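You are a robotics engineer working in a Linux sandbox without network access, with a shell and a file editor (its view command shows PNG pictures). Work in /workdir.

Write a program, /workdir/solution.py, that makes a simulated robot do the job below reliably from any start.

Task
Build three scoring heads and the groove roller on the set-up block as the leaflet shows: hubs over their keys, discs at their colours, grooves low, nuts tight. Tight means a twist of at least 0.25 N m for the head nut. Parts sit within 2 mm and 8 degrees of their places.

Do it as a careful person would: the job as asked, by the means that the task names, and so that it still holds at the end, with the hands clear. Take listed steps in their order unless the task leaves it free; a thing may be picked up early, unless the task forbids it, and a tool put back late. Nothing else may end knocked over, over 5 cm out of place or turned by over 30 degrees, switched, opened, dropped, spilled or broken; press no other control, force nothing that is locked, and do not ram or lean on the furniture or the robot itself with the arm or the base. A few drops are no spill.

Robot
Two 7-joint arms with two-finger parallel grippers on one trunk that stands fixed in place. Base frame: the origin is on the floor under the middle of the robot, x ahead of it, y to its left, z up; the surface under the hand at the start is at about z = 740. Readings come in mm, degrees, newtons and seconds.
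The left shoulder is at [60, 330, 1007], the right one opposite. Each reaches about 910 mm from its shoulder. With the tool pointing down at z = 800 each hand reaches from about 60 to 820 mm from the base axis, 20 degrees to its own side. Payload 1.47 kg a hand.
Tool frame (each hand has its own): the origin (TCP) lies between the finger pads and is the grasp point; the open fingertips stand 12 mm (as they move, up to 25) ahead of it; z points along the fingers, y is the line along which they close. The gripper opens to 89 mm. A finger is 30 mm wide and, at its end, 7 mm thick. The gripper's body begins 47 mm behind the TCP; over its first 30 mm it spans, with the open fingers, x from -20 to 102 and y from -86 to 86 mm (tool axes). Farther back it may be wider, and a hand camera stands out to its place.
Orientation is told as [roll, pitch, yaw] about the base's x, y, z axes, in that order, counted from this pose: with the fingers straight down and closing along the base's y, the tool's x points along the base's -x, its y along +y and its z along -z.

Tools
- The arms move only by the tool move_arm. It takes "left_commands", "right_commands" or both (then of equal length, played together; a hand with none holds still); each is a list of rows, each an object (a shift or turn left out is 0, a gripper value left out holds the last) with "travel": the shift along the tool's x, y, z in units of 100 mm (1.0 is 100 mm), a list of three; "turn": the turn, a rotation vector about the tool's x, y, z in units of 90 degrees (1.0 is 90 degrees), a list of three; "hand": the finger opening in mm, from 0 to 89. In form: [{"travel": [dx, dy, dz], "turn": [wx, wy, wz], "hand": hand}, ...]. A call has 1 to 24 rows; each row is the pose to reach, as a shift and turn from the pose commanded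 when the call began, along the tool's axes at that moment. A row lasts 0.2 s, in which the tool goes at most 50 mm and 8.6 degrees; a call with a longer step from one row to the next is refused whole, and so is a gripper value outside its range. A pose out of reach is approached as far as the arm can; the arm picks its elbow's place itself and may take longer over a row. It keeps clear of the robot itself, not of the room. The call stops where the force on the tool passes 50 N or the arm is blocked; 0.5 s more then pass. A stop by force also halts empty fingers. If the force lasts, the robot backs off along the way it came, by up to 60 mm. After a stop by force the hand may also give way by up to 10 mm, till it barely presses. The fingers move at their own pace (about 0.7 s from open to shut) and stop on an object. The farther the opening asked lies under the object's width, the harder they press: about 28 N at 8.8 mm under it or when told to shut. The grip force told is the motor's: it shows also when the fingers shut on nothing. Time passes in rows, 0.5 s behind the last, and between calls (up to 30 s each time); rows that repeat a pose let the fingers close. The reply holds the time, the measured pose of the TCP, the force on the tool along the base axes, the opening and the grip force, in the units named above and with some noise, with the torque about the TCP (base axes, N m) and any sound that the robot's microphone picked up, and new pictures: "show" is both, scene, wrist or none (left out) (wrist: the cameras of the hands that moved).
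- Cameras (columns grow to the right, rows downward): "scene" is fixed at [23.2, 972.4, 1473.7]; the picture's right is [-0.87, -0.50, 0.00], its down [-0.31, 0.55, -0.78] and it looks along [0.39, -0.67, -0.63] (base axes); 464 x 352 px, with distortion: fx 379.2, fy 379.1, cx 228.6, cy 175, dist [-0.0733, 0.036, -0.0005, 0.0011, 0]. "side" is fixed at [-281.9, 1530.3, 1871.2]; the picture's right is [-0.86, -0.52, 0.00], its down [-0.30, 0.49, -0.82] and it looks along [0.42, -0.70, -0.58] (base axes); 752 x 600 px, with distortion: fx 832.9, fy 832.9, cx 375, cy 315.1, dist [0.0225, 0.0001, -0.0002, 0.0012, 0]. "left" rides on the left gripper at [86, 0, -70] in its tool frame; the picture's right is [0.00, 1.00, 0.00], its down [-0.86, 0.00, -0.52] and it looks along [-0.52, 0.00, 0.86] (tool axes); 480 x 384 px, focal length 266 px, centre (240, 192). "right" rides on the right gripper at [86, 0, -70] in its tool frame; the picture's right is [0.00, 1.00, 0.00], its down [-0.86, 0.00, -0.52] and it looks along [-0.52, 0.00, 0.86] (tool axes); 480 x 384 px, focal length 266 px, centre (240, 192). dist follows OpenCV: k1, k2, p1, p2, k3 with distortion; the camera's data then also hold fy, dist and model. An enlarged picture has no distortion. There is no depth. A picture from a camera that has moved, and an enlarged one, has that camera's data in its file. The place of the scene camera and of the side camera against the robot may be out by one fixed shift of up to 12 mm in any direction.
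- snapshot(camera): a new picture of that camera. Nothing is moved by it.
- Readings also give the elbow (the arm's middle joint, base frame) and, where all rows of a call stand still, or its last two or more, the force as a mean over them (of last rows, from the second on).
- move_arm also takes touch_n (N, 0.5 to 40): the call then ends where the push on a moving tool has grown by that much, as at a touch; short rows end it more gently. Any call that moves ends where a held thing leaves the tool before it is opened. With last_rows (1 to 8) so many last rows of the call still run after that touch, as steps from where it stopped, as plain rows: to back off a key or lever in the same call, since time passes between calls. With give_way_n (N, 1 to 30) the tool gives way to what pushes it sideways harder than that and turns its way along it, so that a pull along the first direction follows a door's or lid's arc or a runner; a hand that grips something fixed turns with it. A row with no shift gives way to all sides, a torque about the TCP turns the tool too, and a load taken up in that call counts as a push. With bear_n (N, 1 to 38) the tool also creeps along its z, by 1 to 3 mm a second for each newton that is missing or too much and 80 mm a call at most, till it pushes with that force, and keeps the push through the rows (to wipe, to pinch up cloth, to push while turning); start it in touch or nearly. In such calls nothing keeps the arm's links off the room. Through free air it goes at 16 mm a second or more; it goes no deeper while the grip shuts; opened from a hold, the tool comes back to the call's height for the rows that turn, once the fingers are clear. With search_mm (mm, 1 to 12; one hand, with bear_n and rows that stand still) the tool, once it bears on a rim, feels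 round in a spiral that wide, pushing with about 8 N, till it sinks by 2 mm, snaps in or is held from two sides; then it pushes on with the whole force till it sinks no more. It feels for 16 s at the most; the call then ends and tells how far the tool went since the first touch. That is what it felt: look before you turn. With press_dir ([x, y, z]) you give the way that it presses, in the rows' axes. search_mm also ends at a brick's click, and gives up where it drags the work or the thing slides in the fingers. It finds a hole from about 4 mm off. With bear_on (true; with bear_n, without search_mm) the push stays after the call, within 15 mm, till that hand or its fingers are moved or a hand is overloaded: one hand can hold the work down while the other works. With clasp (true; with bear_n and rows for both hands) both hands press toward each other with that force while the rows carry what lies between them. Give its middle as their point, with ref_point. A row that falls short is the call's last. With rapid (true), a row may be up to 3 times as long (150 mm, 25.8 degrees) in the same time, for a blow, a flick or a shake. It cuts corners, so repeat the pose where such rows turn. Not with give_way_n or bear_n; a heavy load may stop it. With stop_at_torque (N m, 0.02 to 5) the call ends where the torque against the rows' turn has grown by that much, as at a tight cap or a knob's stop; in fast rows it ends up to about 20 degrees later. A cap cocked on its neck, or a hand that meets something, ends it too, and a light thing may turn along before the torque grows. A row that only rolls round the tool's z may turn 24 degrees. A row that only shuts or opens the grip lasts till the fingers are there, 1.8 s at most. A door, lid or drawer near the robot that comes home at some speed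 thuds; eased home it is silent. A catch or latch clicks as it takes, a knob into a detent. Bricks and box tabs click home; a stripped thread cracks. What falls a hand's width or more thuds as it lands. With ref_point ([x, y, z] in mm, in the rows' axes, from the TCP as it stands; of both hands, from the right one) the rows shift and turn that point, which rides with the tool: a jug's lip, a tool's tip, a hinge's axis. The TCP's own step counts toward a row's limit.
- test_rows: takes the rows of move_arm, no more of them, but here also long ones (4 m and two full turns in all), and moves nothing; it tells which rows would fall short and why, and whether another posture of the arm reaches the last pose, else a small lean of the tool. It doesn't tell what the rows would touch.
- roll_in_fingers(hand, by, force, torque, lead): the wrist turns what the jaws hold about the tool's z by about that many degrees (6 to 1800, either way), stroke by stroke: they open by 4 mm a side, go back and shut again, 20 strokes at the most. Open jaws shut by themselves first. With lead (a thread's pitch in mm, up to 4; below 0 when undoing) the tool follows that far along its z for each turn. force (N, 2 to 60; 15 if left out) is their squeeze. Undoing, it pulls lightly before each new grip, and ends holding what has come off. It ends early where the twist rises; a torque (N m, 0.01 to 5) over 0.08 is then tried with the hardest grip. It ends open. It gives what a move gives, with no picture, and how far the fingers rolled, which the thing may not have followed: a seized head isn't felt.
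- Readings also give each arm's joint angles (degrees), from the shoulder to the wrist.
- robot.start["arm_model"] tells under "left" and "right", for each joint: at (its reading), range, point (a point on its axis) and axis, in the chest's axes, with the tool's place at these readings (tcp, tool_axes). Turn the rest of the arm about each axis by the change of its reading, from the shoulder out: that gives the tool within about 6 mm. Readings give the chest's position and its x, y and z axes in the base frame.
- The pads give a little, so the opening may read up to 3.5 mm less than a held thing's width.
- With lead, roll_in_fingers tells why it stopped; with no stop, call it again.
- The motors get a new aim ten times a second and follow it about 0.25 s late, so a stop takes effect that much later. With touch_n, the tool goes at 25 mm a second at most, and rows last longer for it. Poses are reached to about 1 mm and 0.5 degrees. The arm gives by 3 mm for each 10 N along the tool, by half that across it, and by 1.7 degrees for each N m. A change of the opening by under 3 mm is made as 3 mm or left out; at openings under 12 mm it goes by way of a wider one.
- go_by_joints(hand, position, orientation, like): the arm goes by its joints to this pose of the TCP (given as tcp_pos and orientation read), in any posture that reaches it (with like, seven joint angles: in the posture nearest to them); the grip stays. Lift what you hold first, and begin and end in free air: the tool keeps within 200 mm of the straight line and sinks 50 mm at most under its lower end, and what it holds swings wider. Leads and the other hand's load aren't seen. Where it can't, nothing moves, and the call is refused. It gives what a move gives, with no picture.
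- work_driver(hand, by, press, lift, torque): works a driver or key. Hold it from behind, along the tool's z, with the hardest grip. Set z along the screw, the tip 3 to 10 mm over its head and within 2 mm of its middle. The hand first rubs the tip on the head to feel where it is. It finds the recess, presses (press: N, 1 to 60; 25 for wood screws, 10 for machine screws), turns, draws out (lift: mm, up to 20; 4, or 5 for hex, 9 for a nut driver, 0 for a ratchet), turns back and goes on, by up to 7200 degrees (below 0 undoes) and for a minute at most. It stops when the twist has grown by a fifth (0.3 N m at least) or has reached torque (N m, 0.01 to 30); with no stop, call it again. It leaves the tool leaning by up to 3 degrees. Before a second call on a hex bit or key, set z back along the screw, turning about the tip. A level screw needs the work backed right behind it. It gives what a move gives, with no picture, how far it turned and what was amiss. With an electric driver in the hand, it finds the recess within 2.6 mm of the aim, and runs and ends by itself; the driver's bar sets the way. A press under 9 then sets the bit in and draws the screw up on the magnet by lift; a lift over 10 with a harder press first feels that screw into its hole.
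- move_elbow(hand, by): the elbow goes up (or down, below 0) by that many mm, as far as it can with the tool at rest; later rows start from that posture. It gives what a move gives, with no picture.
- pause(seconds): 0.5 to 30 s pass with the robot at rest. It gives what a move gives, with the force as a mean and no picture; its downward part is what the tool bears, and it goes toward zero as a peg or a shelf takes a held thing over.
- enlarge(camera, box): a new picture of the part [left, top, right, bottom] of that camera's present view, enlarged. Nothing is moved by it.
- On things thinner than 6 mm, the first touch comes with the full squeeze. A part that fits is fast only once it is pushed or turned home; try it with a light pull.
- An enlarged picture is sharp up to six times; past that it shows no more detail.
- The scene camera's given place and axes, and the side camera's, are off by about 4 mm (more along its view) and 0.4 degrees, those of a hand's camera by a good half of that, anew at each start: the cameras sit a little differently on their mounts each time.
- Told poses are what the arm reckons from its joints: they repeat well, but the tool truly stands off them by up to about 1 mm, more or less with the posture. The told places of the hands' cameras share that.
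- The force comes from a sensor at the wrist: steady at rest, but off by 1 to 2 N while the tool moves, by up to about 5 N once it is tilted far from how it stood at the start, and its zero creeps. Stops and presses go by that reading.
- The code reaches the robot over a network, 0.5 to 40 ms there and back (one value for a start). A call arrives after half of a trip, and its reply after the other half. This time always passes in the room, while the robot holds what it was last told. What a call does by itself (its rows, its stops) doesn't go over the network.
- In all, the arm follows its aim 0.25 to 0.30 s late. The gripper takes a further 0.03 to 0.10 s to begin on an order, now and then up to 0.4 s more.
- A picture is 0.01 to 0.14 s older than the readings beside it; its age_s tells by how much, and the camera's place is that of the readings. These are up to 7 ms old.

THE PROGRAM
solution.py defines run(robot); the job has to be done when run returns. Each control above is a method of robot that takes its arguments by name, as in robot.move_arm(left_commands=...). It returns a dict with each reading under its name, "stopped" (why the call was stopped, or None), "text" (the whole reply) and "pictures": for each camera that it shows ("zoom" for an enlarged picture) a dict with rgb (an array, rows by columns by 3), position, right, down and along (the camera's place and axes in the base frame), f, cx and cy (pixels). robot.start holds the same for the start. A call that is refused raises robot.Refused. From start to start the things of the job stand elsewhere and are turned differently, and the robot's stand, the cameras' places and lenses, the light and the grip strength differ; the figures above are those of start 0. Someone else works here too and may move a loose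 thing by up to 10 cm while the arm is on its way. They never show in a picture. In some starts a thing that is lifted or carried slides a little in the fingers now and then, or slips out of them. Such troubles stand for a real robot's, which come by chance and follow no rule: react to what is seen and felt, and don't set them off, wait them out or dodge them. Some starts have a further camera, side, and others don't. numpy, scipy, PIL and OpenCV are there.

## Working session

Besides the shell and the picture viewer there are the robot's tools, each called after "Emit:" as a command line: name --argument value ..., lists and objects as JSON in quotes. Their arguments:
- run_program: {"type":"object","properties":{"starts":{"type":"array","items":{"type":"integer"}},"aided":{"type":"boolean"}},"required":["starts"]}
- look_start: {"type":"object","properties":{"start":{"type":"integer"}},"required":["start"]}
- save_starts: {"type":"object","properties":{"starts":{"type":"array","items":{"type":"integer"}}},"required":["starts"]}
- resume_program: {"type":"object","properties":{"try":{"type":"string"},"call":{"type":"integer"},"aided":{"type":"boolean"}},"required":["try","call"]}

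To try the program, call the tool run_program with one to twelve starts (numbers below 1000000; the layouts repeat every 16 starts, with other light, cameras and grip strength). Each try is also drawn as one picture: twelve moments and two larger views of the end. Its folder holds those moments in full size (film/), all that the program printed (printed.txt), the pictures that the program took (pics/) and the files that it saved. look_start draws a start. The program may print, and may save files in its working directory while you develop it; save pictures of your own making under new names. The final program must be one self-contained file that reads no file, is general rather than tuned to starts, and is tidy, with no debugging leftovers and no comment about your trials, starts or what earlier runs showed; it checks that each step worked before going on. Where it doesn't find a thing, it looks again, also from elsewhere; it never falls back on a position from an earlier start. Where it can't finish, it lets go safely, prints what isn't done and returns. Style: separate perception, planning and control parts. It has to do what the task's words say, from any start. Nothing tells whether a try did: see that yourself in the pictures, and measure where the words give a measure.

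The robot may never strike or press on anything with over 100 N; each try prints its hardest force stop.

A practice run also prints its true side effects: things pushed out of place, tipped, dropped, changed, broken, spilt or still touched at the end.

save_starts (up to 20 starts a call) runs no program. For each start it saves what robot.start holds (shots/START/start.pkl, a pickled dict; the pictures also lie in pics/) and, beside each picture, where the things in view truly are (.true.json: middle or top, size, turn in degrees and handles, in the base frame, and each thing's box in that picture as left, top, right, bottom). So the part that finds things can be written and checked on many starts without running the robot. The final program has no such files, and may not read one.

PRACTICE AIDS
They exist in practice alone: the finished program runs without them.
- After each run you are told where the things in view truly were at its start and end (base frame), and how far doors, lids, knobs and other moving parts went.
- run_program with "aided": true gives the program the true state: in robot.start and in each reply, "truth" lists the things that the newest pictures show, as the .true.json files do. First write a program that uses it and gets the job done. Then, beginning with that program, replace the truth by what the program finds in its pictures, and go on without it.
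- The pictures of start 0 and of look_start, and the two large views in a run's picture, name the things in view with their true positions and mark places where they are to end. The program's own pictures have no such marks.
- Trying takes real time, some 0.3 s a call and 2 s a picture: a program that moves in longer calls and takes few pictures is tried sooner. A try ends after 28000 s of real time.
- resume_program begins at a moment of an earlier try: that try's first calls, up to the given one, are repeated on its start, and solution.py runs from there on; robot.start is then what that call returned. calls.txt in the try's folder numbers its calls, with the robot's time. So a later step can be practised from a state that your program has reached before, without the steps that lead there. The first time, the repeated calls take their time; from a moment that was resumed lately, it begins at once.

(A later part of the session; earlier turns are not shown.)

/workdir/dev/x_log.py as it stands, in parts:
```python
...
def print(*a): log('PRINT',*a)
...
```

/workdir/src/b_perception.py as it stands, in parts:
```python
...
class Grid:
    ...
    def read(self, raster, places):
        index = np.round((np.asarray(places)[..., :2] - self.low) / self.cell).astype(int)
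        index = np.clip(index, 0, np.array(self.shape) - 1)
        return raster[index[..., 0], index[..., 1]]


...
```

Emit:
run_program --starts '[200,201,202,203,204,205,206,207,208,209,210,211]' --aided false

```text
start 200: the program ran to its end; ended at 1213 s after 566 calls; force stops 0; side effects: none; picture: runs/029_start200/film.png
truly, at the start (base frame, mm): head hub middle [505.0, 19.0, 754.0], turned 162.0 degrees; head washer middle [494.0, 624.0, 759.0], turned -89.0 degrees; yellow head disc middle [691.0, 528.0, 758.0], turned -89.0 degrees; head washer middle [495.0, 526.0, 759.0], turned -89.0 degrees; head hub middle [470.0, -85.0, 754.0], turned -63.0 degrees; head washer middle [497.0, 428.0, 759.0], turned -89.0 degrees; red head disc middle [693.0, 430.0, 758.0], turned -19.0 degrees; head washer middle [592.0, 625.0, 759.0], turned -89.0 degrees; head hub middle [483.0, -237.0, 754.0], turned -115.0 degrees; head washer middle [593.0, 527.0, 759.0], turned -89.0 degrees; blue head disc middle [690.0, 626.0, 758.0], turned 51.0 degrees; head washer middle [595.0, 429.0, 759.0], turned -89.0 degrees; bearing sleeve middle [797.0, -150.0, 773.0], turned -133.0 degrees; groove roller middle [733.0, -46.0, 760.0], turned -12.0 degrees; end collar middle [722.0, -138.0, 746.0], turned -168.0 degrees; head nut middle [617.0, 17.0, 761.0], turned -88.0 degrees
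truly, at the end (base frame, mm): head hub middle [597.0, 314.0, 768.0], turned -92.0 degrees; head washer middle [597.0, 126.0, 771.0], turned -150.0 degrees; yellow head disc middle [597.0, 314.0, 768.0], turned -111.0 degrees; head washer middle [597.0, 314.0, 771.0], turned -118.0 degrees; head hub middle [597.0, 220.0, 768.0], turned -93.0 degrees; head washer middle [597.0, 220.0, 765.0], turned -117.0 degrees; red head disc middle [597.0, 220.0, 768.0], turned -44.0 degrees; head washer middle [597.0, 220.0, 771.0], turned -134.0 degrees; head hub middle [597.0, 126.0, 768.0], turned -93.0 degrees; head washer middle [597.0, 126.0, 765.0], turned -138.0 degrees; blue head disc middle [597.0, 126.0, 768.0], turned -1.0 degrees; head washer middle [597.0, 313.0, 765.0], turned -106.0 degrees; bearing sleeve middle [691.0, 173.0, 787.0], turned -137.0 degrees; groove roller middle [691.0, 172.0, 787.0], turned 4.0 degrees; end collar middle [691.0, 173.0, 813.0], turned -170.0 degrees; head nut middle [597.0, 314.0, 777.0], turned -99.0 degrees
Hub for the blue peg: the hub is not where it should be
All parts are fitted.

start 201: the program ran to its end; ended at 1142 s after 535 calls; force stops 0; side effects: none; picture: runs/029_start201/film.png
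truly, at the start (base frame, mm): head hub middle [474.0, 62.0, 754.0], turned 99.0 degrees; head washer middle [464.0, 569.0, 759.0], turned -85.0 degrees; yellow head disc middle [668.0, 487.0, 758.0], turned -85.0 degrees; head washer middle [472.0, 471.0, 759.0], turned -85.0 degrees; head hub middle [455.0, -60.0, 754.0], turned -176.0 degrees; head washer middle [480.0, 373.0, 759.0], turned -85.0 degrees; red head disc middle [675.0, 389.0, 758.0], turned -15.0 degrees; head washer middle [562.0, 577.0, 759.0], turned -85.0 degrees; head hub middle [502.0, -228.0, 754.0], turned 162.0 degrees; head washer middle [570.0, 479.0, 759.0], turned -85.0 degrees; blue head disc middle [660.0, 585.0, 758.0], turned 55.0 degrees; head washer middle [578.0, 381.0, 759.0], turned -85.0 degrees; bearing sleeve middle [698.0, -53.0, 773.0], turned 169.0 degrees; groove roller middle [798.0, -161.0, 760.0], turned 166.0 degrees; end collar middle [520.0, -88.0, 746.0], turned 177.0 degrees; head nut middle [610.0, -25.0, 761.0], turned -95.0 degrees
truly, at the end (base frame, mm): head hub middle [597.0, 264.0, 768.0], turned -92.0 degrees; head washer middle [597.0, 76.0, 771.0], turned -146.0 degrees; yellow head disc middle [597.0, 264.0, 768.0], turned -113.0 degrees; head washer middle [597.0, 264.0, 771.0], turned -116.0 degrees; head hub middle [597.0, 170.0, 768.0], turned -92.0 degrees; head washer middle [597.0, 170.0, 765.0], turned -111.0 degrees; red head disc middle [597.0, 170.0, 768.0], turned -43.0 degrees; head washer middle [597.0, 170.0, 771.0], turned -132.0 degrees; head hub middle [597.0, 76.0, 768.0], turned -92.0 degrees; head washer middle [597.0, 75.0, 765.0], turned -131.0 degrees; blue head disc middle [597.0, 76.0, 768.0], turned 5.0 degrees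; head washer middle [597.0, 264.0, 765.0], turned -102.0 degrees; bearing sleeve middle [691.0, 123.0, 787.0], turned -173.0 degrees; groove roller middle [690.0, 123.0, 787.0], turned 164.0 degrees; end collar middle [691.0, 123.0, 813.0], turned 177.0 degrees; head nut middle [597.0, 264.0, 777.0], turned -106.0 degrees
All parts are fitted.

start 202: the program ran to its end; ended at 1260 s after 576 calls; force stops 0; side effects: none; picture: runs/029_start202/film.png
truly, at the start (base frame, mm): head hub middle [486.0, -88.0, 754.0], turned -148.0 degrees; head washer middle [481.0, 439.0, 759.0], turned -81.0 degrees; yellow head disc middle [690.0, 373.0, 758.0], turned -81.0 degrees; head washer middle [496.0, 342.0, 759.0], turned -81.0 degrees; head hub middle [470.0, -225.0, 754.0], turned 145.0 degrees; head washer middle [512.0, 245.0, 759.0], turned -81.0 degrees; red head disc middle [705.0, 276.0, 758.0], turned -11.0 degrees; head washer middle [578.0, 454.0, 759.0], turned -81.0 degrees; head hub middle [499.0, -321.0, 754.0], turned -169.0 degrees; head washer middle [593.0, 358.0, 759.0], turned -81.0 degrees; blue head disc middle [674.0, 470.0, 758.0], turned 59.0 degrees; head washer middle [609.0, 261.0, 759.0], turned -81.0 degrees; bearing sleeve middle [582.0, -378.0, 773.0], turned -166.0 degrees; groove roller middle [719.0, -195.0, 760.0], turned -83.0 degrees; end collar middle [834.0, -344.0, 746.0], turned 9.0 degrees; head nut middle [585.0, -120.0, 761.0], turned -90.0 degrees
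truly, at the end (base frame, mm): head hub middle [597.0, 164.0, 768.0], turned -91.0 degrees; head washer middle [597.0, -25.0, 771.0], turned -130.0 degrees; yellow head disc middle [597.0, 164.0, 768.0], turned -104.0 degrees; head washer middle [597.0, -25.0, 765.0], turned -118.0 degrees; head hub middle [597.0, 70.0, 768.0], turned -93.0 degrees; head washer middle [597.0, 70.0, 765.0], turned -104.0 degrees; red head disc middle [597.0, 69.0, 768.0], turned -38.0 degrees; head washer middle [597.0, 69.0, 771.0], turned -127.0 degrees; head hub middle [597.0, -24.0, 768.0], turned -92.0 degrees; head washer middle [597.0, 164.0, 771.0], turned -104.0 degrees; blue head disc middle [597.0, -25.0, 768.0], turned 12.0 degrees; head washer middle [597.0, 164.0, 765.0], turned -94.0 degrees; bearing sleeve middle [691.0, 23.0, 787.0], turned -165.0 degrees; groove roller middle [691.0, 23.0, 787.0], turned -84.0 degrees; end collar middle [691.0, 23.0, 813.0], turned 5.0 degrees; head nut middle [597.0, 164.0, 777.0], turned -103.0 degrees
All parts are fitted.

start 203: the program ran to its end; ended at 1077 s after 507 calls; force stops 0; side effects: none; picture: runs/029_start203/film.png
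truly, at the start (base frame, mm): head hub middle [440.0, 221.0, 754.0], turned -18.0 degrees; head washer middle [414.0, 653.0, 759.0], turned -80.0 degrees; yellow head disc middle [624.0, 591.0, 758.0], turned -80.0 degrees; head washer middle [431.0, 556.0, 759.0], turned -80.0 degrees; head hub middle [409.0, 129.0, 754.0], turned 38.0 degrees; head washer middle [449.0, 460.0, 759.0], turned -80.0 degrees; red head disc middle [642.0, 494.0, 758.0], turned -10.0 degrees; head washer middle [510.0, 670.0, 759.0], turned -80.0 degrees; head hub middle [399.0, -177.0, 754.0], turned 65.0 degrees; head washer middle [528.0, 574.0, 759.0], turned -80.0 degrees; blue head disc middle [607.0, 687.0, 758.0], turned 60.0 degrees; head washer middle [545.0, 477.0, 759.0], turned -80.0 degrees; bearing sleeve middle [408.0, -60.0, 773.0], turned 154.0 degrees; groove roller middle [646.0, 54.0, 760.0], turned -95.0 degrees; end collar middle [746.0, -32.0, 746.0], turned 71.0 degrees; head nut middle [554.0, 40.0, 761.0], turned -86.0 degrees
truly, at the end (base frame, mm): head hub middle [547.0, 364.0, 768.0], turned -92.0 degrees; head washer middle [547.0, 175.0, 771.0], turned -146.0 degrees; yellow head disc middle [547.0, 364.0, 768.0], turned -105.0 degrees; head washer middle [547.0, 176.0, 765.0], turned -132.0 degrees; head hub middle [547.0, 270.0, 768.0], turned -93.0 degrees; head washer middle [547.0, 270.0, 765.0], turned -177.0 degrees; red head disc middle [547.0, 270.0, 768.0], turned -104.0 degrees; head washer middle [547.0, 270.0, 771.0], turned 166.0 degrees; head hub middle [547.0, 176.0, 768.0], turned -92.0 degrees; head washer middle [547.0, 364.0, 771.0], turned -107.0 degrees; blue head disc middle [547.0, 175.0, 768.0], turned 3.0 degrees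; head washer middle [547.0, 364.0, 765.0], turned -99.0 degrees; bearing sleeve middle [641.0, 223.0, 787.0], turned 152.0 degrees; groove roller middle [642.0, 223.0, 787.0], turned -95.0 degrees; end collar middle [641.0, 223.0, 813.0], turned 94.0 degrees; head nut middle [547.0, 364.0, 777.0], turned -96.0 degrees
Washer for the red peg: the washer is not where it should be
All parts are fitted.

start 204: the program ran to its end; ended at 1385 s after 669 calls; force stops 0; side effects: none; picture: runs/029_start204/film.png
truly, at the start (base frame, mm): head hub middle [408.0, -71.0, 754.0], turned 35.0 degrees; head washer middle [413.0, 489.0, 759.0], turned -92.0 degrees; yellow head disc middle [606.0, 384.0, 758.0], turned -92.0 degrees; head washer middle [410.0, 391.0, 759.0], turned -92.0 degrees; head hub middle [431.0, -227.0, 754.0], turned -60.0 degrees; head washer middle [406.0, 293.0, 759.0], turned -92.0 degrees; red head disc middle [602.0, 286.0, 758.0], turned -22.0 degrees; head washer middle [511.0, 485.0, 759.0], turned -92.0 degrees; head hub middle [433.0, -358.0, 754.0], turned -88.0 degrees; head washer middle [508.0, 387.0, 759.0], turned -92.0 degrees; blue head disc middle [609.0, 482.0, 758.0], turned 48.0 degrees; head washer middle [504.0, 289.0, 759.0], turned -92.0 degrees; bearing sleeve middle [671.0, -399.0, 773.0], turned 160.0 degrees; groove roller middle [640.0, -164.0, 760.0], turned -85.0 degrees; end collar middle [806.0, -221.0, 746.0], turned -62.0 degrees; head nut middle [546.0, -174.0, 761.0], turned -100.0 degrees
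truly, at the end (base frame, mm): head hub middle [547.0, 164.0, 768.0], turned -92.0 degrees; head washer middle [547.0, -24.0, 771.0], turned -155.0 degrees; yellow head disc middle [547.0, 164.0, 768.0], turned -121.0 degrees; head washer middle [547.0, 164.0, 771.0], turned -127.0 degrees; head hub middle [547.0, 70.0, 768.0], turned -93.0 degrees; head washer middle [547.0, 70.0, 765.0], turned -119.0 degrees; red head disc middle [547.0, 70.0, 768.0], turned -45.0 degrees; head washer middle [547.0, 70.0, 771.0], turned -149.0 degrees; head hub middle [547.0, -24.0, 768.0], turned -93.0 degrees; head washer middle [547.0, -24.0, 765.0], turned -126.0 degrees; blue head disc middle [547.0, -24.0, 768.0], turned -5.0 degrees; head washer middle [547.0, 164.0, 765.0], turned -113.0 degrees; bearing sleeve middle [641.0, 23.0, 787.0], turned 155.0 degrees; groove roller middle [641.0, 23.0, 787.0], turned -77.0 degrees; end collar middle [641.0, 23.0, 813.0], turned -66.0 degrees; head nut middle [547.0, 164.0, 777.0], turned -110.0 degrees
Hub for the red peg: the hub does not go on the red peg
Washer for the blue peg: the left hand did not arrive (stopped in row 13 (left hand): the held thing left the tool; the commanded pose is now the measured one)
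Nut for the red peg: the nut is not where it should be
Nut for the blue peg: the left hand did not arrive (stopped in row 14 (left hand): the held thing left the tool; the commanded pose is now the measured one)
All parts are fitted.

start 205: the program ran to its end; ended at 2674 s after 1035 calls; force stops 0; side effects: none; picture: runs/029_start205/film.png
truly, at the start (base frame, mm): head hub middle [521.0, 22.0, 754.0], turned -11.0 degrees; head washer middle [511.0, 616.0, 759.0], turned -91.0 degrees; yellow head disc middle [705.0, 515.0, 758.0], turned -91.0 degrees; head washer middle [509.0, 518.0, 759.0], turned -91.0 degrees; head hub middle [520.0, -110.0, 754.0], turned -157.0 degrees; head washer middle [508.0, 420.0, 759.0], turned -91.0 degrees; red head disc middle [704.0, 417.0, 758.0], turned -21.0 degrees; head washer middle [609.0, 614.0, 759.0], turned -91.0 degrees; head hub middle [520.0, -236.0, 754.0], turned -178.0 degrees; head washer middle [607.0, 516.0, 759.0], turned -91.0 degrees; blue head disc middle [707.0, 613.0, 758.0], turned 49.0 degrees; head washer middle [606.0, 418.0, 759.0], turned -91.0 degrees; bearing sleeve middle [531.0, 253.0, 773.0], turned 39.0 degrees; groove roller middle [751.0, -61.0, 760.0], turned -28.0 degrees; end collar middle [872.0, -192.0, 746.0], turned -63.0 degrees; head nut middle [657.0, -6.0, 761.0], turned -95.0 degrees
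truly, at the end (base frame, mm): head hub middle [647.0, 314.0, 768.0], turned -92.0 degrees; head washer middle [647.0, 126.0, 771.0], turned -147.0 degrees; yellow head disc middle [647.0, 314.0, 768.0], turned -110.0 degrees; head washer middle [648.0, 314.0, 771.0], turned -118.0 degrees; head hub middle [647.0, 220.0, 768.0], turned -92.0 degrees; head washer middle [647.0, 219.0, 765.0], turned -117.0 degrees; red head disc middle [647.0, 219.0, 768.0], turned -41.0 degrees; head washer middle [647.0, 220.0, 771.0], turned -131.0 degrees; head hub middle [647.0, 126.0, 768.0], turned -93.0 degrees; head washer middle [647.0, 126.0, 765.0], turned -136.0 degrees; blue head disc middle [647.0, 126.0, 768.0], turned 1.0 degrees; head washer middle [647.0, 314.0, 765.0], turned -105.0 degrees; bearing sleeve middle [741.0, 173.0, 787.0], turned 42.0 degrees; groove roller middle [741.0, 173.0, 787.0], turned -25.0 degrees; end collar middle [741.0, 172.0, 813.0], turned -68.0 degrees; head nut middle [647.0, 314.0, 777.0], turned -113.0 degrees
Sleeve for the tall peg: the sleeve does not go on the tall peg
While putting a part aside: the sleeve is not where it should be
All parts are fitted.

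start 206: the program ran to its end; ended at 1379 s after 668 calls; force stops 0; side effects: none; picture: runs/029_start206/film.png
truly, at the start (base frame, mm): head hub middle [492.0, -92.0, 754.0], turned -123.0 degrees; head washer middle [502.0, 456.0, 759.0], turned -90.0 degrees; yellow head disc middle [698.0, 359.0, 758.0], turned -90.0 degrees; head washer middle [502.0, 358.0, 759.0], turned -90.0 degrees; head hub middle [485.0, -212.0, 754.0], turned -93.0 degrees; head washer middle [503.0, 260.0, 759.0], turned -90.0 degrees; red head disc middle [699.0, 261.0, 758.0], turned -20.0 degrees; head washer middle [600.0, 456.0, 759.0], turned -90.0 degrees; head hub middle [450.0, -342.0, 754.0], turned 83.0 degrees; head washer middle [600.0, 358.0, 759.0], turned -90.0 degrees; blue head disc middle [698.0, 457.0, 758.0], turned 50.0 degrees; head washer middle [601.0, 260.0, 759.0], turned -90.0 degrees; bearing sleeve middle [491.0, 126.0, 773.0], turned 16.0 degrees; groove roller middle [857.0, -228.0, 760.0], turned 158.0 degrees; end collar middle [715.0, -162.0, 746.0], turned 36.0 degrees; head nut middle [600.0, -151.0, 761.0], turned -85.0 degrees
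truly, at the end (base frame, mm): head hub middle [597.0, 164.0, 768.0], turned -91.0 degrees; head washer middle [597.0, -24.0, 771.0], turned -143.0 degrees; yellow head disc middle [597.0, 164.0, 768.0], turned -112.0 degrees; head washer middle [597.0, 164.0, 771.0], turned -114.0 degrees; head hub middle [597.0, 70.0, 768.0], turned -91.0 degrees; head washer middle [597.0, 69.0, 765.0], turned -115.0 degrees; red head disc middle [597.0, 69.0, 768.0], turned -42.0 degrees; head washer middle [597.0, 69.0, 771.0], turned -131.0 degrees; head hub middle [597.0, -24.0, 768.0], turned -92.0 degrees; head washer middle [597.0, -24.0, 765.0], turned -128.0 degrees; blue head disc middle [597.0, -24.0, 768.0], turned 3.0 degrees; head washer middle [597.0, 164.0, 765.0], turned -101.0 degrees; bearing sleeve middle [691.0, 23.0, 787.0], turned 19.0 degrees; groove roller middle [691.0, 23.0, 787.0], turned 132.0 degrees; end collar middle [691.0, 23.0, 813.0], turned 38.0 degrees; head nut middle [597.0, 164.0, 777.0], turned -90.0 degrees
Nut for the yellow peg: the left hand did not arrive (stopped in row 12 (left hand): the held thing left the tool; the commanded pose is now the measured one)
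Nut for the red peg: the left hand did not arrive (stopped in row 15 (left hand): the held thing left the tool; the commanded pose is now the measured one)
Nut for the red peg: the fingers met something beside the nut
All parts are fitted.

start 207: the program ran to its end; ended at 1191 s after 542 calls; force stops 0; side effects: none; picture: runs/029_start207/film.png
truly, at the start (base frame, mm): head hub middle [533.0, 25.0, 754.0], turned 105.0 degrees; head washer middle [527.0, 631.0, 759.0], turned -88.0 degrees; yellow head disc middle [726.0, 538.0, 758.0], turned -88.0 degrees; head washer middle [530.0, 533.0, 759.0], turned -88.0 degrees; head hub middle [545.0, -73.0, 754.0], turned -105.0 degrees; head washer middle [533.0, 435.0, 759.0], turned -88.0 degrees; red head disc middle [729.0, 440.0, 758.0], turned -18.0 degrees; head washer middle [625.0, 634.0, 759.0], turned -88.0 degrees; head hub middle [518.0, -231.0, 754.0], turned -92.0 degrees; head washer middle [628.0, 536.0, 759.0], turned -88.0 degrees; blue head disc middle [723.0, 636.0, 758.0], turned 52.0 degrees; head washer middle [631.0, 438.0, 759.0], turned -88.0 degrees; bearing sleeve middle [904.0, -154.0, 773.0], turned 131.0 degrees; groove roller middle [783.0, -56.0, 760.0], turned 2.0 degrees; end collar middle [731.0, -180.0, 746.0], turned -119.0 degrees; head nut middle [622.0, 28.0, 761.0], turned -87.0 degrees
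truly, at the end (base frame, mm): head hub middle [647.0, 314.0, 768.0], turned -93.0 degrees; head washer middle [647.0, 126.0, 771.0], turned -145.0 degrees; yellow head disc middle [647.0, 313.0, 768.0], turned -113.0 degrees; head washer middle [647.0, 313.0, 771.0], turned -119.0 degrees; head hub middle [647.0, 220.0, 768.0], turned -92.0 degrees; head washer middle [647.0, 220.0, 765.0], turned -117.0 degrees; red head disc middle [647.0, 220.0, 768.0], turned -42.0 degrees; head washer middle [647.0, 220.0, 771.0], turned -133.0 degrees; head hub middle [647.0, 126.0, 768.0], turned -92.0 degrees; head washer middle [647.0, 126.0, 765.0], turned -131.0 degrees; blue head disc middle [647.0, 126.0, 768.0], turned 9.0 degrees; head washer middle [647.0, 314.0, 765.0], turned -110.0 degrees; bearing sleeve middle [741.0, 173.0, 787.0], turned 128.0 degrees; groove roller middle [742.0, 173.0, 787.0], turned 5.0 degrees; end collar middle [741.0, 173.0, 813.0], turned -117.0 degrees; head nut middle [647.0, 314.0, 777.0], turned -99.0 degrees
All parts are fitted.

start 208: the program ran to its end; ended at 1139 s after 513 calls; force stops 0; side effects: none; picture: runs/029_start208/film.png
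truly, at the start (base frame, mm): head hub middle [403.0, 60.0, 754.0], turned -109.0 degrees; head washer middle [412.0, 629.0, 759.0], turned -87.0 degrees; yellow head disc middle [613.0, 543.0, 758.0], turned -87.0 degrees; head washer middle [418.0, 531.0, 759.0], turned -87.0 degrees; head hub middle [470.0, -59.0, 754.0], turned 20.0 degrees; head washer middle [423.0, 433.0, 759.0], turned -87.0 degrees; red head disc middle [619.0, 445.0, 758.0], turned -17.0 degrees; head washer middle [510.0, 635.0, 759.0], turned -87.0 degrees; head hub middle [428.0, -138.0, 754.0], turned 105.0 degrees; head washer middle [516.0, 537.0, 759.0], turned -87.0 degrees; blue head disc middle [608.0, 640.0, 758.0], turned 53.0 degrees; head washer middle [521.0, 439.0, 759.0], turned -87.0 degrees; bearing sleeve middle [437.0, 140.0, 773.0], turned -160.0 degrees; groove roller middle [656.0, -142.0, 760.0], turned 128.0 degrees; end collar middle [695.0, -237.0, 746.0], turned -58.0 degrees; head nut middle [563.0, 6.0, 761.0], turned -94.0 degrees
truly, at the end (base frame, mm): head hub middle [547.0, 314.0, 768.0], turned -92.0 degrees; head washer middle [547.0, 125.0, 771.0], turned -153.0 degrees; yellow head disc middle [547.0, 314.0, 768.0], turned -112.0 degrees; head washer middle [547.0, 313.0, 771.0], turned -121.0 degrees; head hub middle [547.0, 220.0, 768.0], turned -92.0 degrees; head washer middle [547.0, 220.0, 765.0], turned -119.0 degrees; red head disc middle [547.0, 220.0, 768.0], turned -45.0 degrees; head washer middle [547.0, 220.0, 771.0], turned -135.0 degrees; head hub middle [547.0, 126.0, 768.0], turned -92.0 degrees; head washer middle [547.0, 126.0, 765.0], turned -135.0 degrees; blue head disc middle [547.0, 126.0, 768.0], turned -2.0 degrees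; head washer middle [547.0, 314.0, 765.0], turned -107.0 degrees; bearing sleeve middle [641.0, 173.0, 787.0], turned -161.0 degrees; groove roller middle [641.0, 173.0, 787.0], turned 146.0 degrees; end collar middle [641.0, 173.0, 813.0], turned -59.0 degrees; head nut middle [547.0, 314.0, 777.0], turned -103.0 degrees
All parts are fitted.

start 209: the program ran to its end; ended at 1425 s after 650 calls; force stops 0; side effects: none; picture: runs/029_start209/film.png
truly, at the start (base frame, mm): head hub middle [533.0, -4.0, 754.0], turned -87.0 degrees; head washer middle [536.0, 592.0, 759.0], turned -91.0 degrees; yellow head disc middle [730.0, 492.0, 758.0], turned -91.0 degrees; head washer middle [534.0, 494.0, 759.0], turned -91.0 degrees; head hub middle [553.0, -144.0, 754.0], turned -159.0 degrees; head washer middle [533.0, 396.0, 759.0], turned -91.0 degrees; red head disc middle [729.0, 394.0, 758.0], turned -21.0 degrees; head washer middle [634.0, 591.0, 759.0], turned -91.0 degrees; head hub middle [528.0, -232.0, 754.0], turned -70.0 degrees; head washer middle [632.0, 493.0, 759.0], turned -91.0 degrees; blue head disc middle [732.0, 590.0, 758.0], turned 49.0 degrees; head washer middle [631.0, 395.0, 759.0], turned -91.0 degrees; bearing sleeve middle [538.0, 113.0, 773.0], turned 39.0 degrees; groove roller middle [742.0, -158.0, 760.0], turned -75.0 degrees; end collar middle [861.0, -213.0, 746.0], turned -82.0 degrees; head nut middle [645.0, -42.0, 761.0], turned -90.0 degrees
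truly, at the end (base frame, mm): head hub middle [647.0, 264.0, 768.0], turned -92.0 degrees; head washer middle [647.0, 75.0, 771.0], turned -146.0 degrees; yellow head disc middle [647.0, 264.0, 768.0], turned -113.0 degrees; head washer middle [647.0, 264.0, 771.0], turned -119.0 degrees; head hub middle [647.0, 170.0, 768.0], turned -93.0 degrees; head washer middle [647.0, 170.0, 765.0], turned -119.0 degrees; red head disc middle [647.0, 170.0, 768.0], turned -46.0 degrees; head washer middle [647.0, 170.0, 771.0], turned -136.0 degrees; head hub middle [647.0, 76.0, 768.0], turned -93.0 degrees; head washer middle [647.0, 76.0, 765.0], turned -133.0 degrees; blue head disc middle [647.0, 76.0, 768.0], turned 5.0 degrees; head washer middle [647.0, 263.0, 765.0], turned -107.0 degrees; bearing sleeve middle [741.0, 123.0, 787.0], turned 35.0 degrees; groove roller middle [741.0, 123.0, 787.0], turned -75.0 degrees; end collar middle [741.0, 122.0, 813.0], turned -82.0 degrees; head nut middle [647.0, 264.0, 777.0], turned -101.0 degrees
Hub for the red peg: the hub does not go on the red peg
While putting a part aside: the hub is not where it should be
All parts are fitted.

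start 210: the program ran to its end; ended at 1399 s after 668 calls; force stops 0; side effects: none; picture: runs/029_start210/film.png
truly, at the start (base frame, mm): head hub middle [471.0, -66.0, 754.0], turned 153.0 degrees; head washer middle [464.0, 493.0, 759.0], turned -90.0 degrees; yellow head disc middle [661.0, 395.0, 758.0], turned -90.0 degrees; head washer middle [465.0, 395.0, 759.0], turned -90.0 degrees; head hub middle [493.0, -205.0, 754.0], turned 134.0 degrees; head washer middle [465.0, 297.0, 759.0], turned -90.0 degrees; red head disc middle [661.0, 297.0, 758.0], turned -20.0 degrees; head washer middle [562.0, 493.0, 759.0], turned -90.0 degrees; head hub middle [557.0, -376.0, 754.0], turned 13.0 degrees; head washer middle [563.0, 395.0, 759.0], turned -90.0 degrees; blue head disc middle [660.0, 493.0, 758.0], turned 50.0 degrees; head washer middle [563.0, 297.0, 759.0], turned -90.0 degrees; bearing sleeve middle [464.0, 13.0, 773.0], turned -136.0 degrees; groove roller middle [873.0, -210.0, 760.0], turned 155.0 degrees; end collar middle [852.0, -341.0, 746.0], turned 92.0 degrees; head nut middle [695.0, -122.0, 761.0], turned -88.0 degrees
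truly, at the end (base frame, mm): head hub middle [597.0, 164.0, 768.0], turned -92.0 degrees; head washer middle [597.0, -24.0, 771.0], turned -150.0 degrees; yellow head disc middle [597.0, 164.0, 768.0], turned -116.0 degrees; head washer middle [597.0, 164.0, 771.0], turned -119.0 degrees; head hub middle [597.0, 70.0, 768.0], turned -94.0 degrees; head washer middle [597.0, 70.0, 765.0], turned 167.0 degrees; red head disc middle [597.0, 70.0, 768.0], turned -48.0 degrees; head washer middle [597.0, 70.0, 771.0], turned -138.0 degrees; head hub middle [597.0, -24.0, 768.0], turned -93.0 degrees; head washer middle [597.0, -24.0, 765.0], turned -135.0 degrees; blue head disc middle [597.0, -24.0, 768.0], turned -6.0 degrees; head washer middle [597.0, 164.0, 765.0], turned -107.0 degrees; bearing sleeve middle [691.0, 23.0, 787.0], turned -130.0 degrees; groove roller middle [691.0, 23.0, 787.0], turned 126.0 degrees; end collar middle [691.0, 23.0, 813.0], turned 71.0 degrees; head nut middle [597.0, 164.0, 777.0], turned -122.0 degrees
Washer for the red peg: the left hand did not arrive (stopped in row 9 (left hand): the held thing left the tool; the commanded pose is now the measured one)
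All parts are fitted.

start 211: the program ran to its end; ended at 1168 s after 523 calls; force stops 0; side effects: none; picture: runs/029_start211/film.png
truly, at the start (base frame, mm): head hub middle [363.0, 110.0, 754.0], turned 143.0 degrees; head washer middle [390.0, 636.0, 759.0], turned -92.0 degrees; yellow head disc middle [582.0, 530.0, 758.0], turned -92.0 degrees; head washer middle [386.0, 538.0, 759.0], turned -92.0 degrees; head hub middle [368.0, 3.0, 754.0], turned 45.0 degrees; head washer middle [382.0, 440.0, 759.0], turned -92.0 degrees; red head disc middle [578.0, 432.0, 758.0], turned -22.0 degrees; head washer middle [488.0, 632.0, 759.0], turned -92.0 degrees; head hub middle [377.0, -170.0, 754.0], turned 95.0 degrees; head washer middle [484.0, 534.0, 759.0], turned -92.0 degrees; blue head disc middle [586.0, 628.0, 758.0], turned 48.0 degrees; head washer middle [480.0, 436.0, 759.0], turned -92.0 degrees; bearing sleeve middle [603.0, -228.0, 773.0], turned -121.0 degrees; groove roller middle [616.0, 8.0, 760.0], turned -67.0 degrees; end collar middle [687.0, -168.0, 746.0], turned -121.0 degrees; head nut middle [520.0, 15.0, 761.0], turned -100.0 degrees
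truly, at the end (base frame, mm): head hub middle [497.0, 314.0, 768.0], turned -92.0 degrees; head washer middle [497.0, 126.0, 771.0], turned -161.0 degrees; yellow head disc middle [497.0, 314.0, 768.0], turned -120.0 degrees; head washer middle [497.0, 314.0, 771.0], turned -132.0 degrees; head hub middle [497.0, 220.0, 768.0], turned -93.0 degrees; head washer middle [497.0, 220.0, 765.0], turned -133.0 degrees; red head disc middle [497.0, 220.0, 768.0], turned -52.0 degrees; head washer middle [497.0, 220.0, 771.0], turned -148.0 degrees; head hub middle [497.0, 126.0, 768.0], turned -93.0 degrees; head washer middle [497.0, 126.0, 765.0], turned -146.0 degrees; blue head disc middle [497.0, 126.0, 768.0], turned -11.0 degrees; head washer middle [497.0, 314.0, 765.0], turned -113.0 degrees; bearing sleeve middle [591.0, 173.0, 787.0], turned -80.0 degrees; groove roller middle [591.0, 173.0, 787.0], turned -68.0 degrees; end collar middle [591.0, 172.0, 813.0], turned -120.0 degrees; head nut middle [497.0, 314.0, 777.0], turned -109.0 degrees
All parts are fitted.
```

View /workdir/runs/029_start205/film.png

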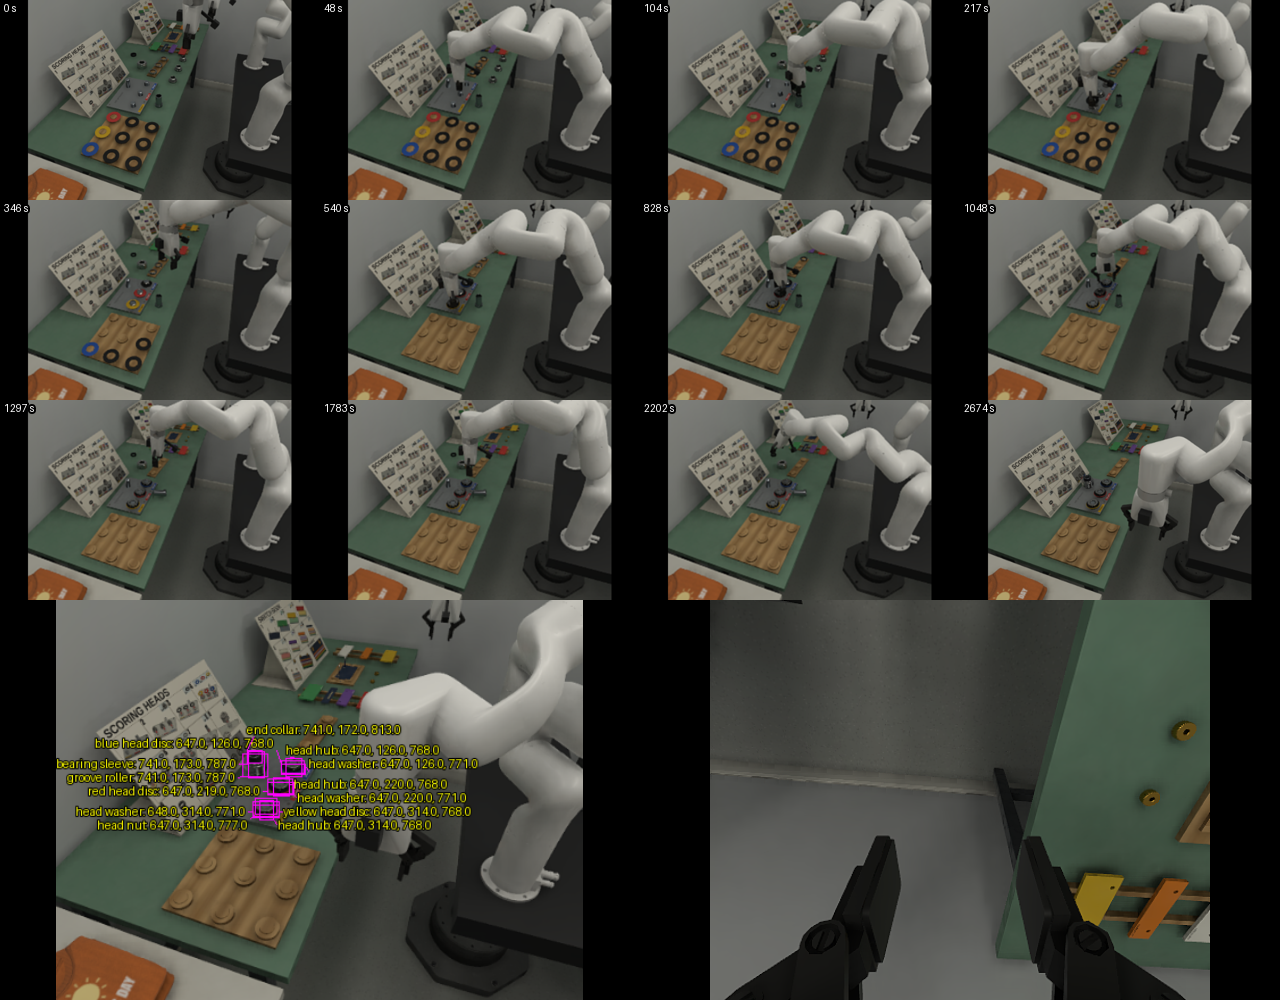

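```bash
cd /workdir && md5sum solution.py && ls runs/029_start205 && ls runs/029_start205/film && ls runs/029_start205/pics | wc -l && for s in 200 201 202 203 204 205 206 207 208 209 210 211; do echo "== $s: nuts tight:" $(grep -c "torque asked for" runs/029_start$s/calls.txt); done; head -c 1500 runs/029_start205/calls.txt
```

```text
f66a9cf203ccf7e93175b65c8f2c76fc  solution.py
calls.txt
film
film.png
pics
printed.txt
solution.py
00_0s.png
01_48s.png
02_104s.png
03_217s.png
04_346s.png
05_540s.png
06_828s.png
07_1048s.png
08_1297s.png
09_1783s.png
10_2202s.png
11_2674s.png
1084
== 200: nuts tight: 0
== 201: nuts tight: 0
== 202: nuts tight: 0
== 203: nuts tight: 0
== 204: nuts tight: 0
== 205: nuts tight: 0
== 206: nuts tight: 0
== 207: nuts tight: 0
== 208: nuts tight: 0
== 209: nuts tight: 0
== 210: nuts tight: 0
== 211: nuts tight: 0
1 3.8 s move_arm
2 5.8 s move_arm
3 5.8 s snapshot
4 7.6 s move_arm
5 7.6 s enlarge
6 12.3 s move_arm
7 14.3 s move_arm
8 14.3 s enlarge
9 15.5 s move_elbow
10 19.1 s move_arm
11 19.1 s enlarge
12 20.6 s move_elbow
13 24.2 s move_arm
14 24.2 s enlarge
15 27.9 s move_arm
16 27.9 s enlarge
17 30.1 s move_arm
18 30.1 s enlarge
19 32.6 s move_arm
20 32.6 s enlarge
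21 35.1 s move_arm
22 35.1 s enlarge
23 38.1 s move_arm
24 38.1 s enlarge
25 39.2 s move_elbow
26 41.2 s move_arm
27 41.2 s enlarge
28 43.8 s move_arm
29 43.8 s enlarge
30 45.9 s move_arm
31 45.9 s enlarge
32 48.2 s move_arm
33 51.3 s move_arm
34 52.3 s move_arm
35 54.4 s move_arm
36 54.4 s snapshot
37 56.2 s enlarge
38 56.5 s enlarge
39 56.7 s enlarge
40 57.0 s enlarge
41 57.2 s enlarge
42 57.4 s enlarge
43 57.7 s enlarge
44 58.0 s enlarge
45 58.2 s enlarge
46 58.5 s enlarge
47 58.7 s enlarge
48 59.9 s move_elbow
49 62.8 s move_arm
50 62.8 s snapshot
51 64.0 s enlarge
52 64.3 s enlarge
53 64.5 s enlarge
54 64.8 s enlarge
55 65.1 s enlarge
56 67.6 s move_arm
57 67.7 s snapshot
58 69.8 s move_elbow
59 73.9 s move_arm
60 73.9 s snapshot
61 74.6 s enlarge
62 74.8 s enlarge
63 75.0 s enlarge
64 75.3 s enlarge
65 75.6 s enlarge
66 78.1 s move_arm
67 78.1 s snapshot
68 80.8 s move_arm
69 80.8 s snapshot
70 85.4 s move_arm
71 90.0 s move_arm
72 90.0 s snapshot
73 92.9 s move_arm
74 92.9 s enlarge
75 93.0 s snapshot
76 94.2 s move_arm
77 96.6 s move_arm
78 96.6 s enlarge
79 98.0 s move_arm
80 99.0 s move_arm
81 103.9 s move_arm
```

```bash
cd /workdir && ls runs/029_start205/pics | tail -12 && python3 -B - <<'EOF'
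import glob,cv2,numpy as np
rows=[]
for s in range(200,212):
    f=sorted(glob.glob(f'runs/029_start{s}/pics/*.png'))[-4:]
    ims=[cv2.resize(cv2.imread(x),(200,160),interpolation=cv2.INTER_AREA) for x in f]
    row=np.hstack(ims); cv2.putText(row,str(s),(3,14),0,0.5,(0,255,255),1); rows.append(row)
cv2.imwrite('/tmp/final_looks.png',np.hstack([np.vstack(rows[:6]),np.vstack(rows[6:])]))
EOF
```

```text
981_zoom.json
981_zoom.png
983_zoom.json
983_zoom.png
984_left.json
984_left.png
988_zoom.json
988_zoom.png
994_zoom.json
994_zoom.png
998_zoom.json
998_zoom.png
```

View /tmp/final_looks.png

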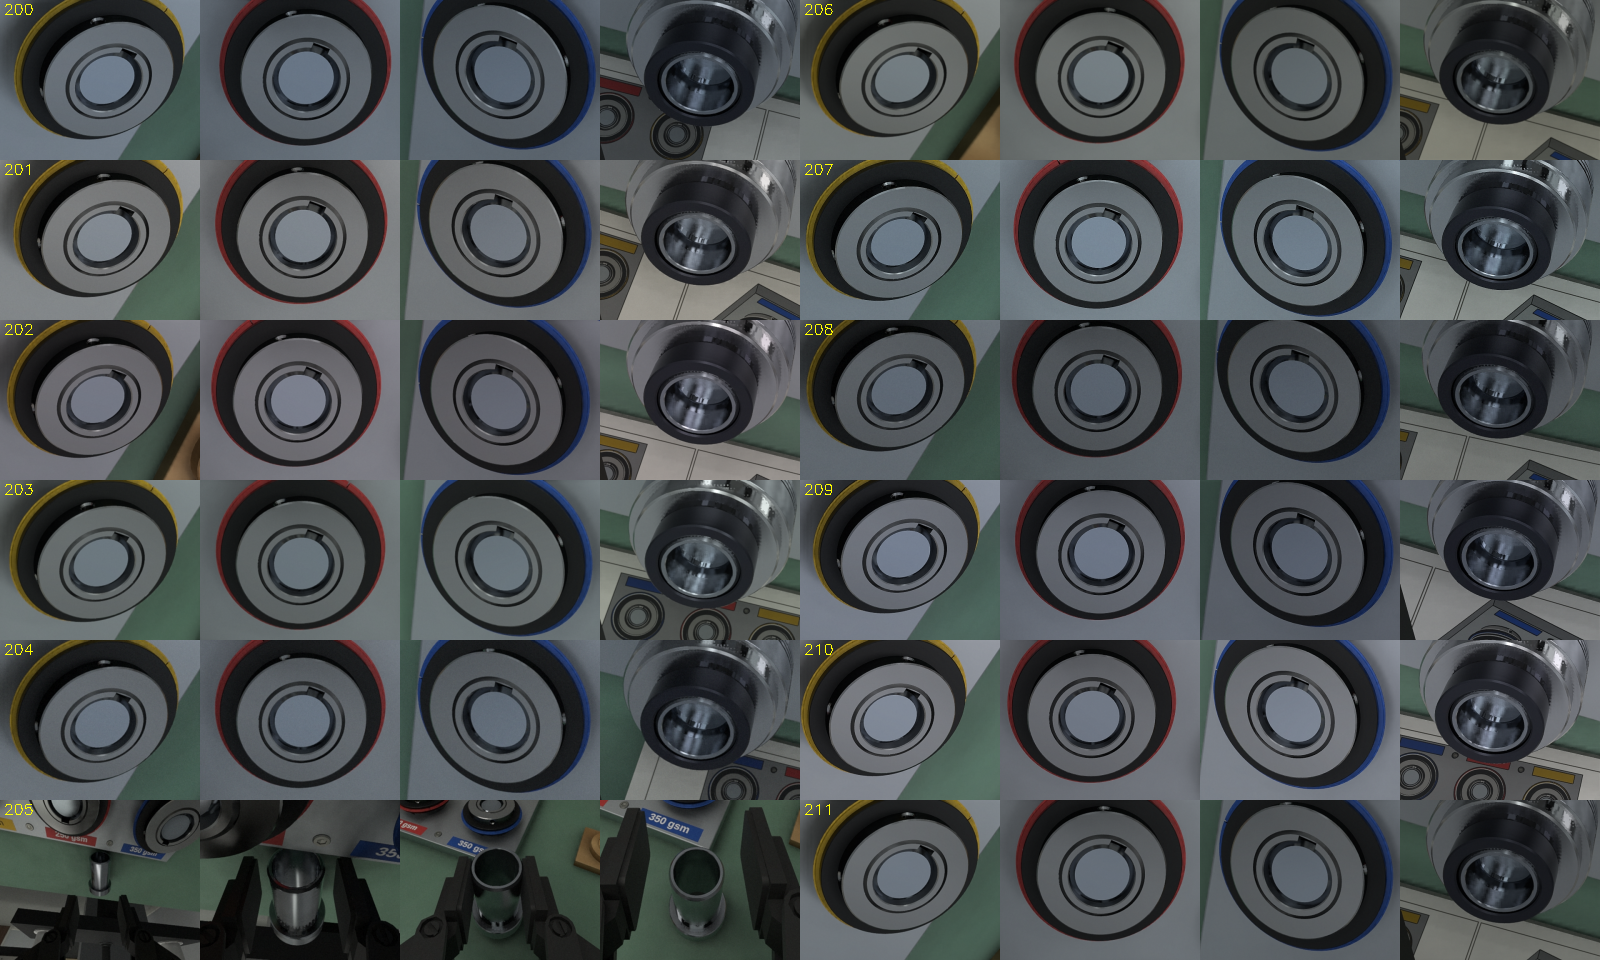

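```bash
cd /workdir && cat > /tmp/sheet.py <<'EOF'
import glob,cv2,numpy as np,os,sys,json
def files(run):
    return sorted(glob.glob(f'/workdir/runs/{run}/pics/*.png'),key=lambda x:int(os.path.basename(x).split('_')[0]))
def sheet(fs,out,cols=6,size=(240,192)):
    ims=[]
    for x in fs:
        im=cv2.resize(cv2.imread(x),size,interpolation=cv2.INTER_AREA); cv2.putText(im,os.path.basename(x)[:-4],(3,14),0,0.5,(0,255,255),1); ims.append(im)
    while len(ims)%cols: ims.append(np.zeros_like(ims[0]))
    cv2.imwrite(out,np.vstack([np.hstack(ims[i:i+cols]) for i in range(0,len(ims),cols)]))
def rng(run,a,b): return [f for f in files(run) if a<=int(os.path.basename(f).split('_')[0])<=b]
EOF
awk '$2>980 && $2<1200' runs/029_start205/calls.txt | tr '\n' ';' | head -c 2500; echo; python3 -B - <<'EOF'
exec(open('/tmp/sheet.py').read())
import re
calls=[l.split() for l in open('/workdir/runs/029_start205/calls.txt')]
last=max(int(c[0]) for c in calls if c[3]=='roll_in_fingers'); print(last)
sheet(rng('029_start205',last,last+400)[:20]+files('029_start205')[-4:],'/tmp/a.png')
EOF
```

```text
457 991.5 s roll_in_fingers;458 992.5 s move_arm;459 1022.5 s roll_in_fingers;460 1023.5 s move_arm;461 1048.4 s roll_in_fingers;462 1049.8 s move_arm;463 1051.0 s move_arm;464 1051.0 s enlarge;465 1055.4 s move_arm;466 1055.4 s enlarge;467 1055.5 s snapshot;468 1056.7 s move_arm;469 1059.9 s move_arm;470 1059.9 s enlarge;471 1061.3 s move_arm;472 1062.3 s move_arm;473 1067.2 s move_arm;474 1070.3 s move_arm;475 1070.3 s enlarge;476 1076.5 s move_arm;477 1078.2 s move_arm;478 1078.2 s enlarge;479 1082.5 s move_arm;480 1084.4 s move_arm;481 1086.0 s move_arm;482 1086.0 s enlarge;483 1086.8 s move_arm;484 1087.9 s move_elbow;485 1090.0 s move_arm;486 1090.0 s enlarge;487 1096.5 s enlarge;488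 1100.5 s enlarge;489 1104.8 s enlarge;490 1108.4 s enlarge;491 1112.3 s snapshot;492 1113.7 s move_elbow;493 1117.4 s move_arm;494 1117.5 s enlarge;495 1124.2 s enlarge;496 1128.2 s enlarge;497 1132.0 s enlarge;498 1135.5 s enlarge;499 1138.8 s snapshot;500 1143.1 s move_arm;501 1143.1 s enlarge;502 1148.9 s enlarge;503 1152.5 s enlarge;504 1156.0 s enlarge;505 1159.4 s enlarge;506 1162.8 s snapshot;507 1167.0 s move_arm;508 1167.0 s enlarge;509 1172.8 s enlarge;510 1176.1 s enlarge;511 1179.6 s enlarge;512 1183.0 s enlarge;513 1186.7 s snapshot;514 1192.0 s move_arm;515 1196.0 s move_arm;516 1196.0 s enlarge;
461
```

View /tmp/a.png

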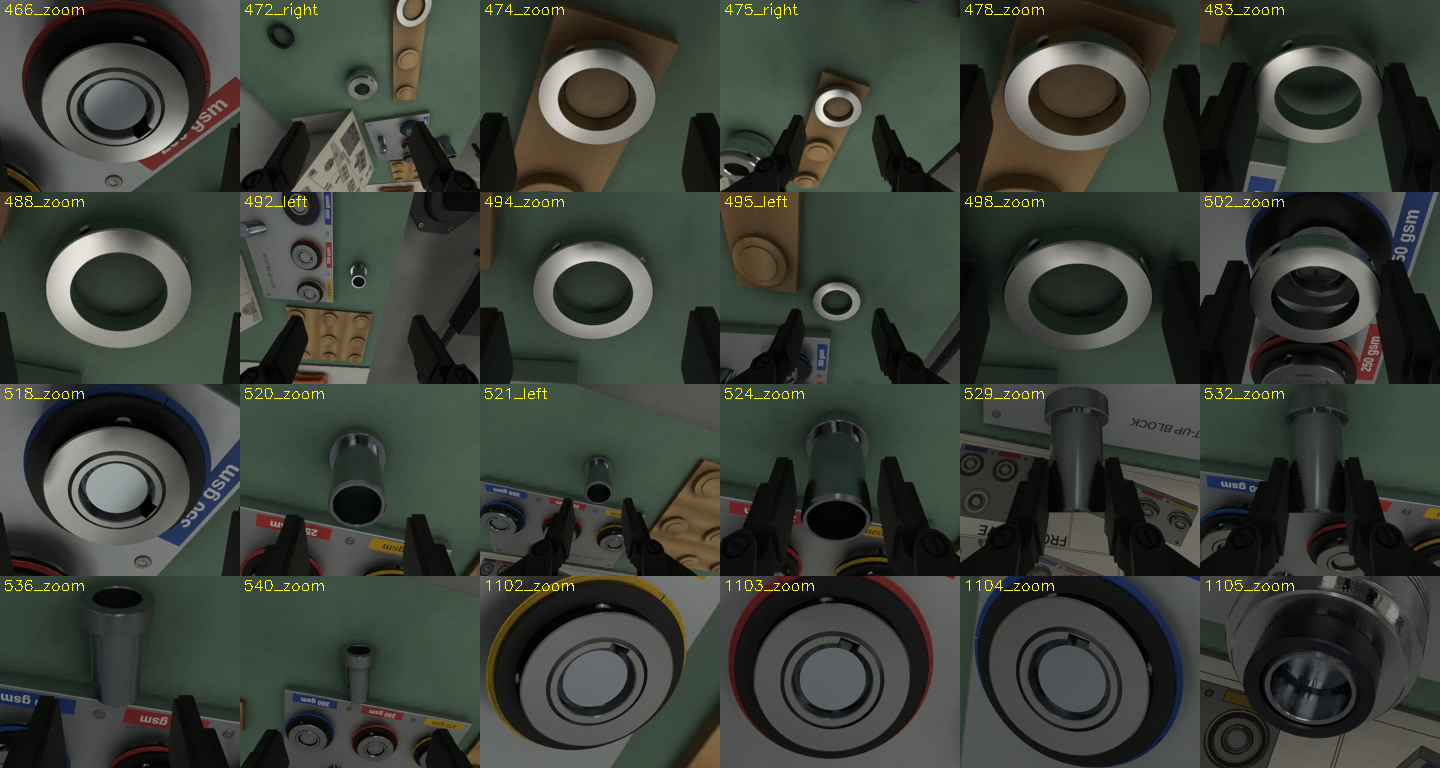

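```bash
cd /workdir && python3 -B - <<'EOF'
exec(open('/tmp/sheet.py').read())
for r in ('029_start209','029_start204'):
    fs=files(r)
    print(r,[os.path.basename(f)[:-4] for f in fs[38:90]])
sheet(files('029_start209')[46:82],'/tmp/a.png')
sheet(files('029_start204')[46:82],'/tmp/b.png')
EOF
```

```text
029_start209 ['072_zoom', '073_zoom', '075_zoom', '076_zoom', '077_zoom', '080_right', '083_right', '087_left', '090_zoom', '091_left', '095_zoom', '103_zoom', '109_zoom', '112_left', '114_left', '116_left', '119_zoom', '120_left', '124_zoom', '132_zoom', '135_zoom', '139_zoom', '143_zoom', '144_left', '147_zoom', '148_zoom', '150_zoom', '151_zoom', '152_zoom', '154_left', '156_zoom', '157_zoom', '159_zoom', '160_zoom', '161_zoom', '163_left', '165_zoom', '166_zoom', '169_zoom', '171_left', '174_zoom', '175_left', '178_zoom', '183_zoom', '189_zoom', '194_left', '196_zoom', '197_left', '200_zoom', '205_zoom', '212_zoom', '214_left']
029_start204 ['070_zoom', '074_right', '075_zoom', '076_zoom', '077_zoom', '078_zoom', '079_zoom', '080_zoom', '082_right', '083_zoom', '086_right', '090_left', '093_zoom', '094_left', '097_zoom', '104_zoom', '114_zoom', '118_left', '120_left', '122_zoom', '123_left', '128_zoom', '135_zoom', '138_zoom', '143_zoom', '147_zoom', '148_left', '151_zoom', '156_zoom', '165_zoom', '167_left', '169_zoom', '170_left', '176_zoom', '183_zoom', '192_zoom', '197_zoom', '198_left', '201_zoom', '206_zoom', '214_zoom', '216_zoom', '217_left', '221_zoom', '226_zoom', '235_zoom', '237_left', '239_zoom', '240_left', '244_zoom', '251_zoom', '252_zoom']
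```

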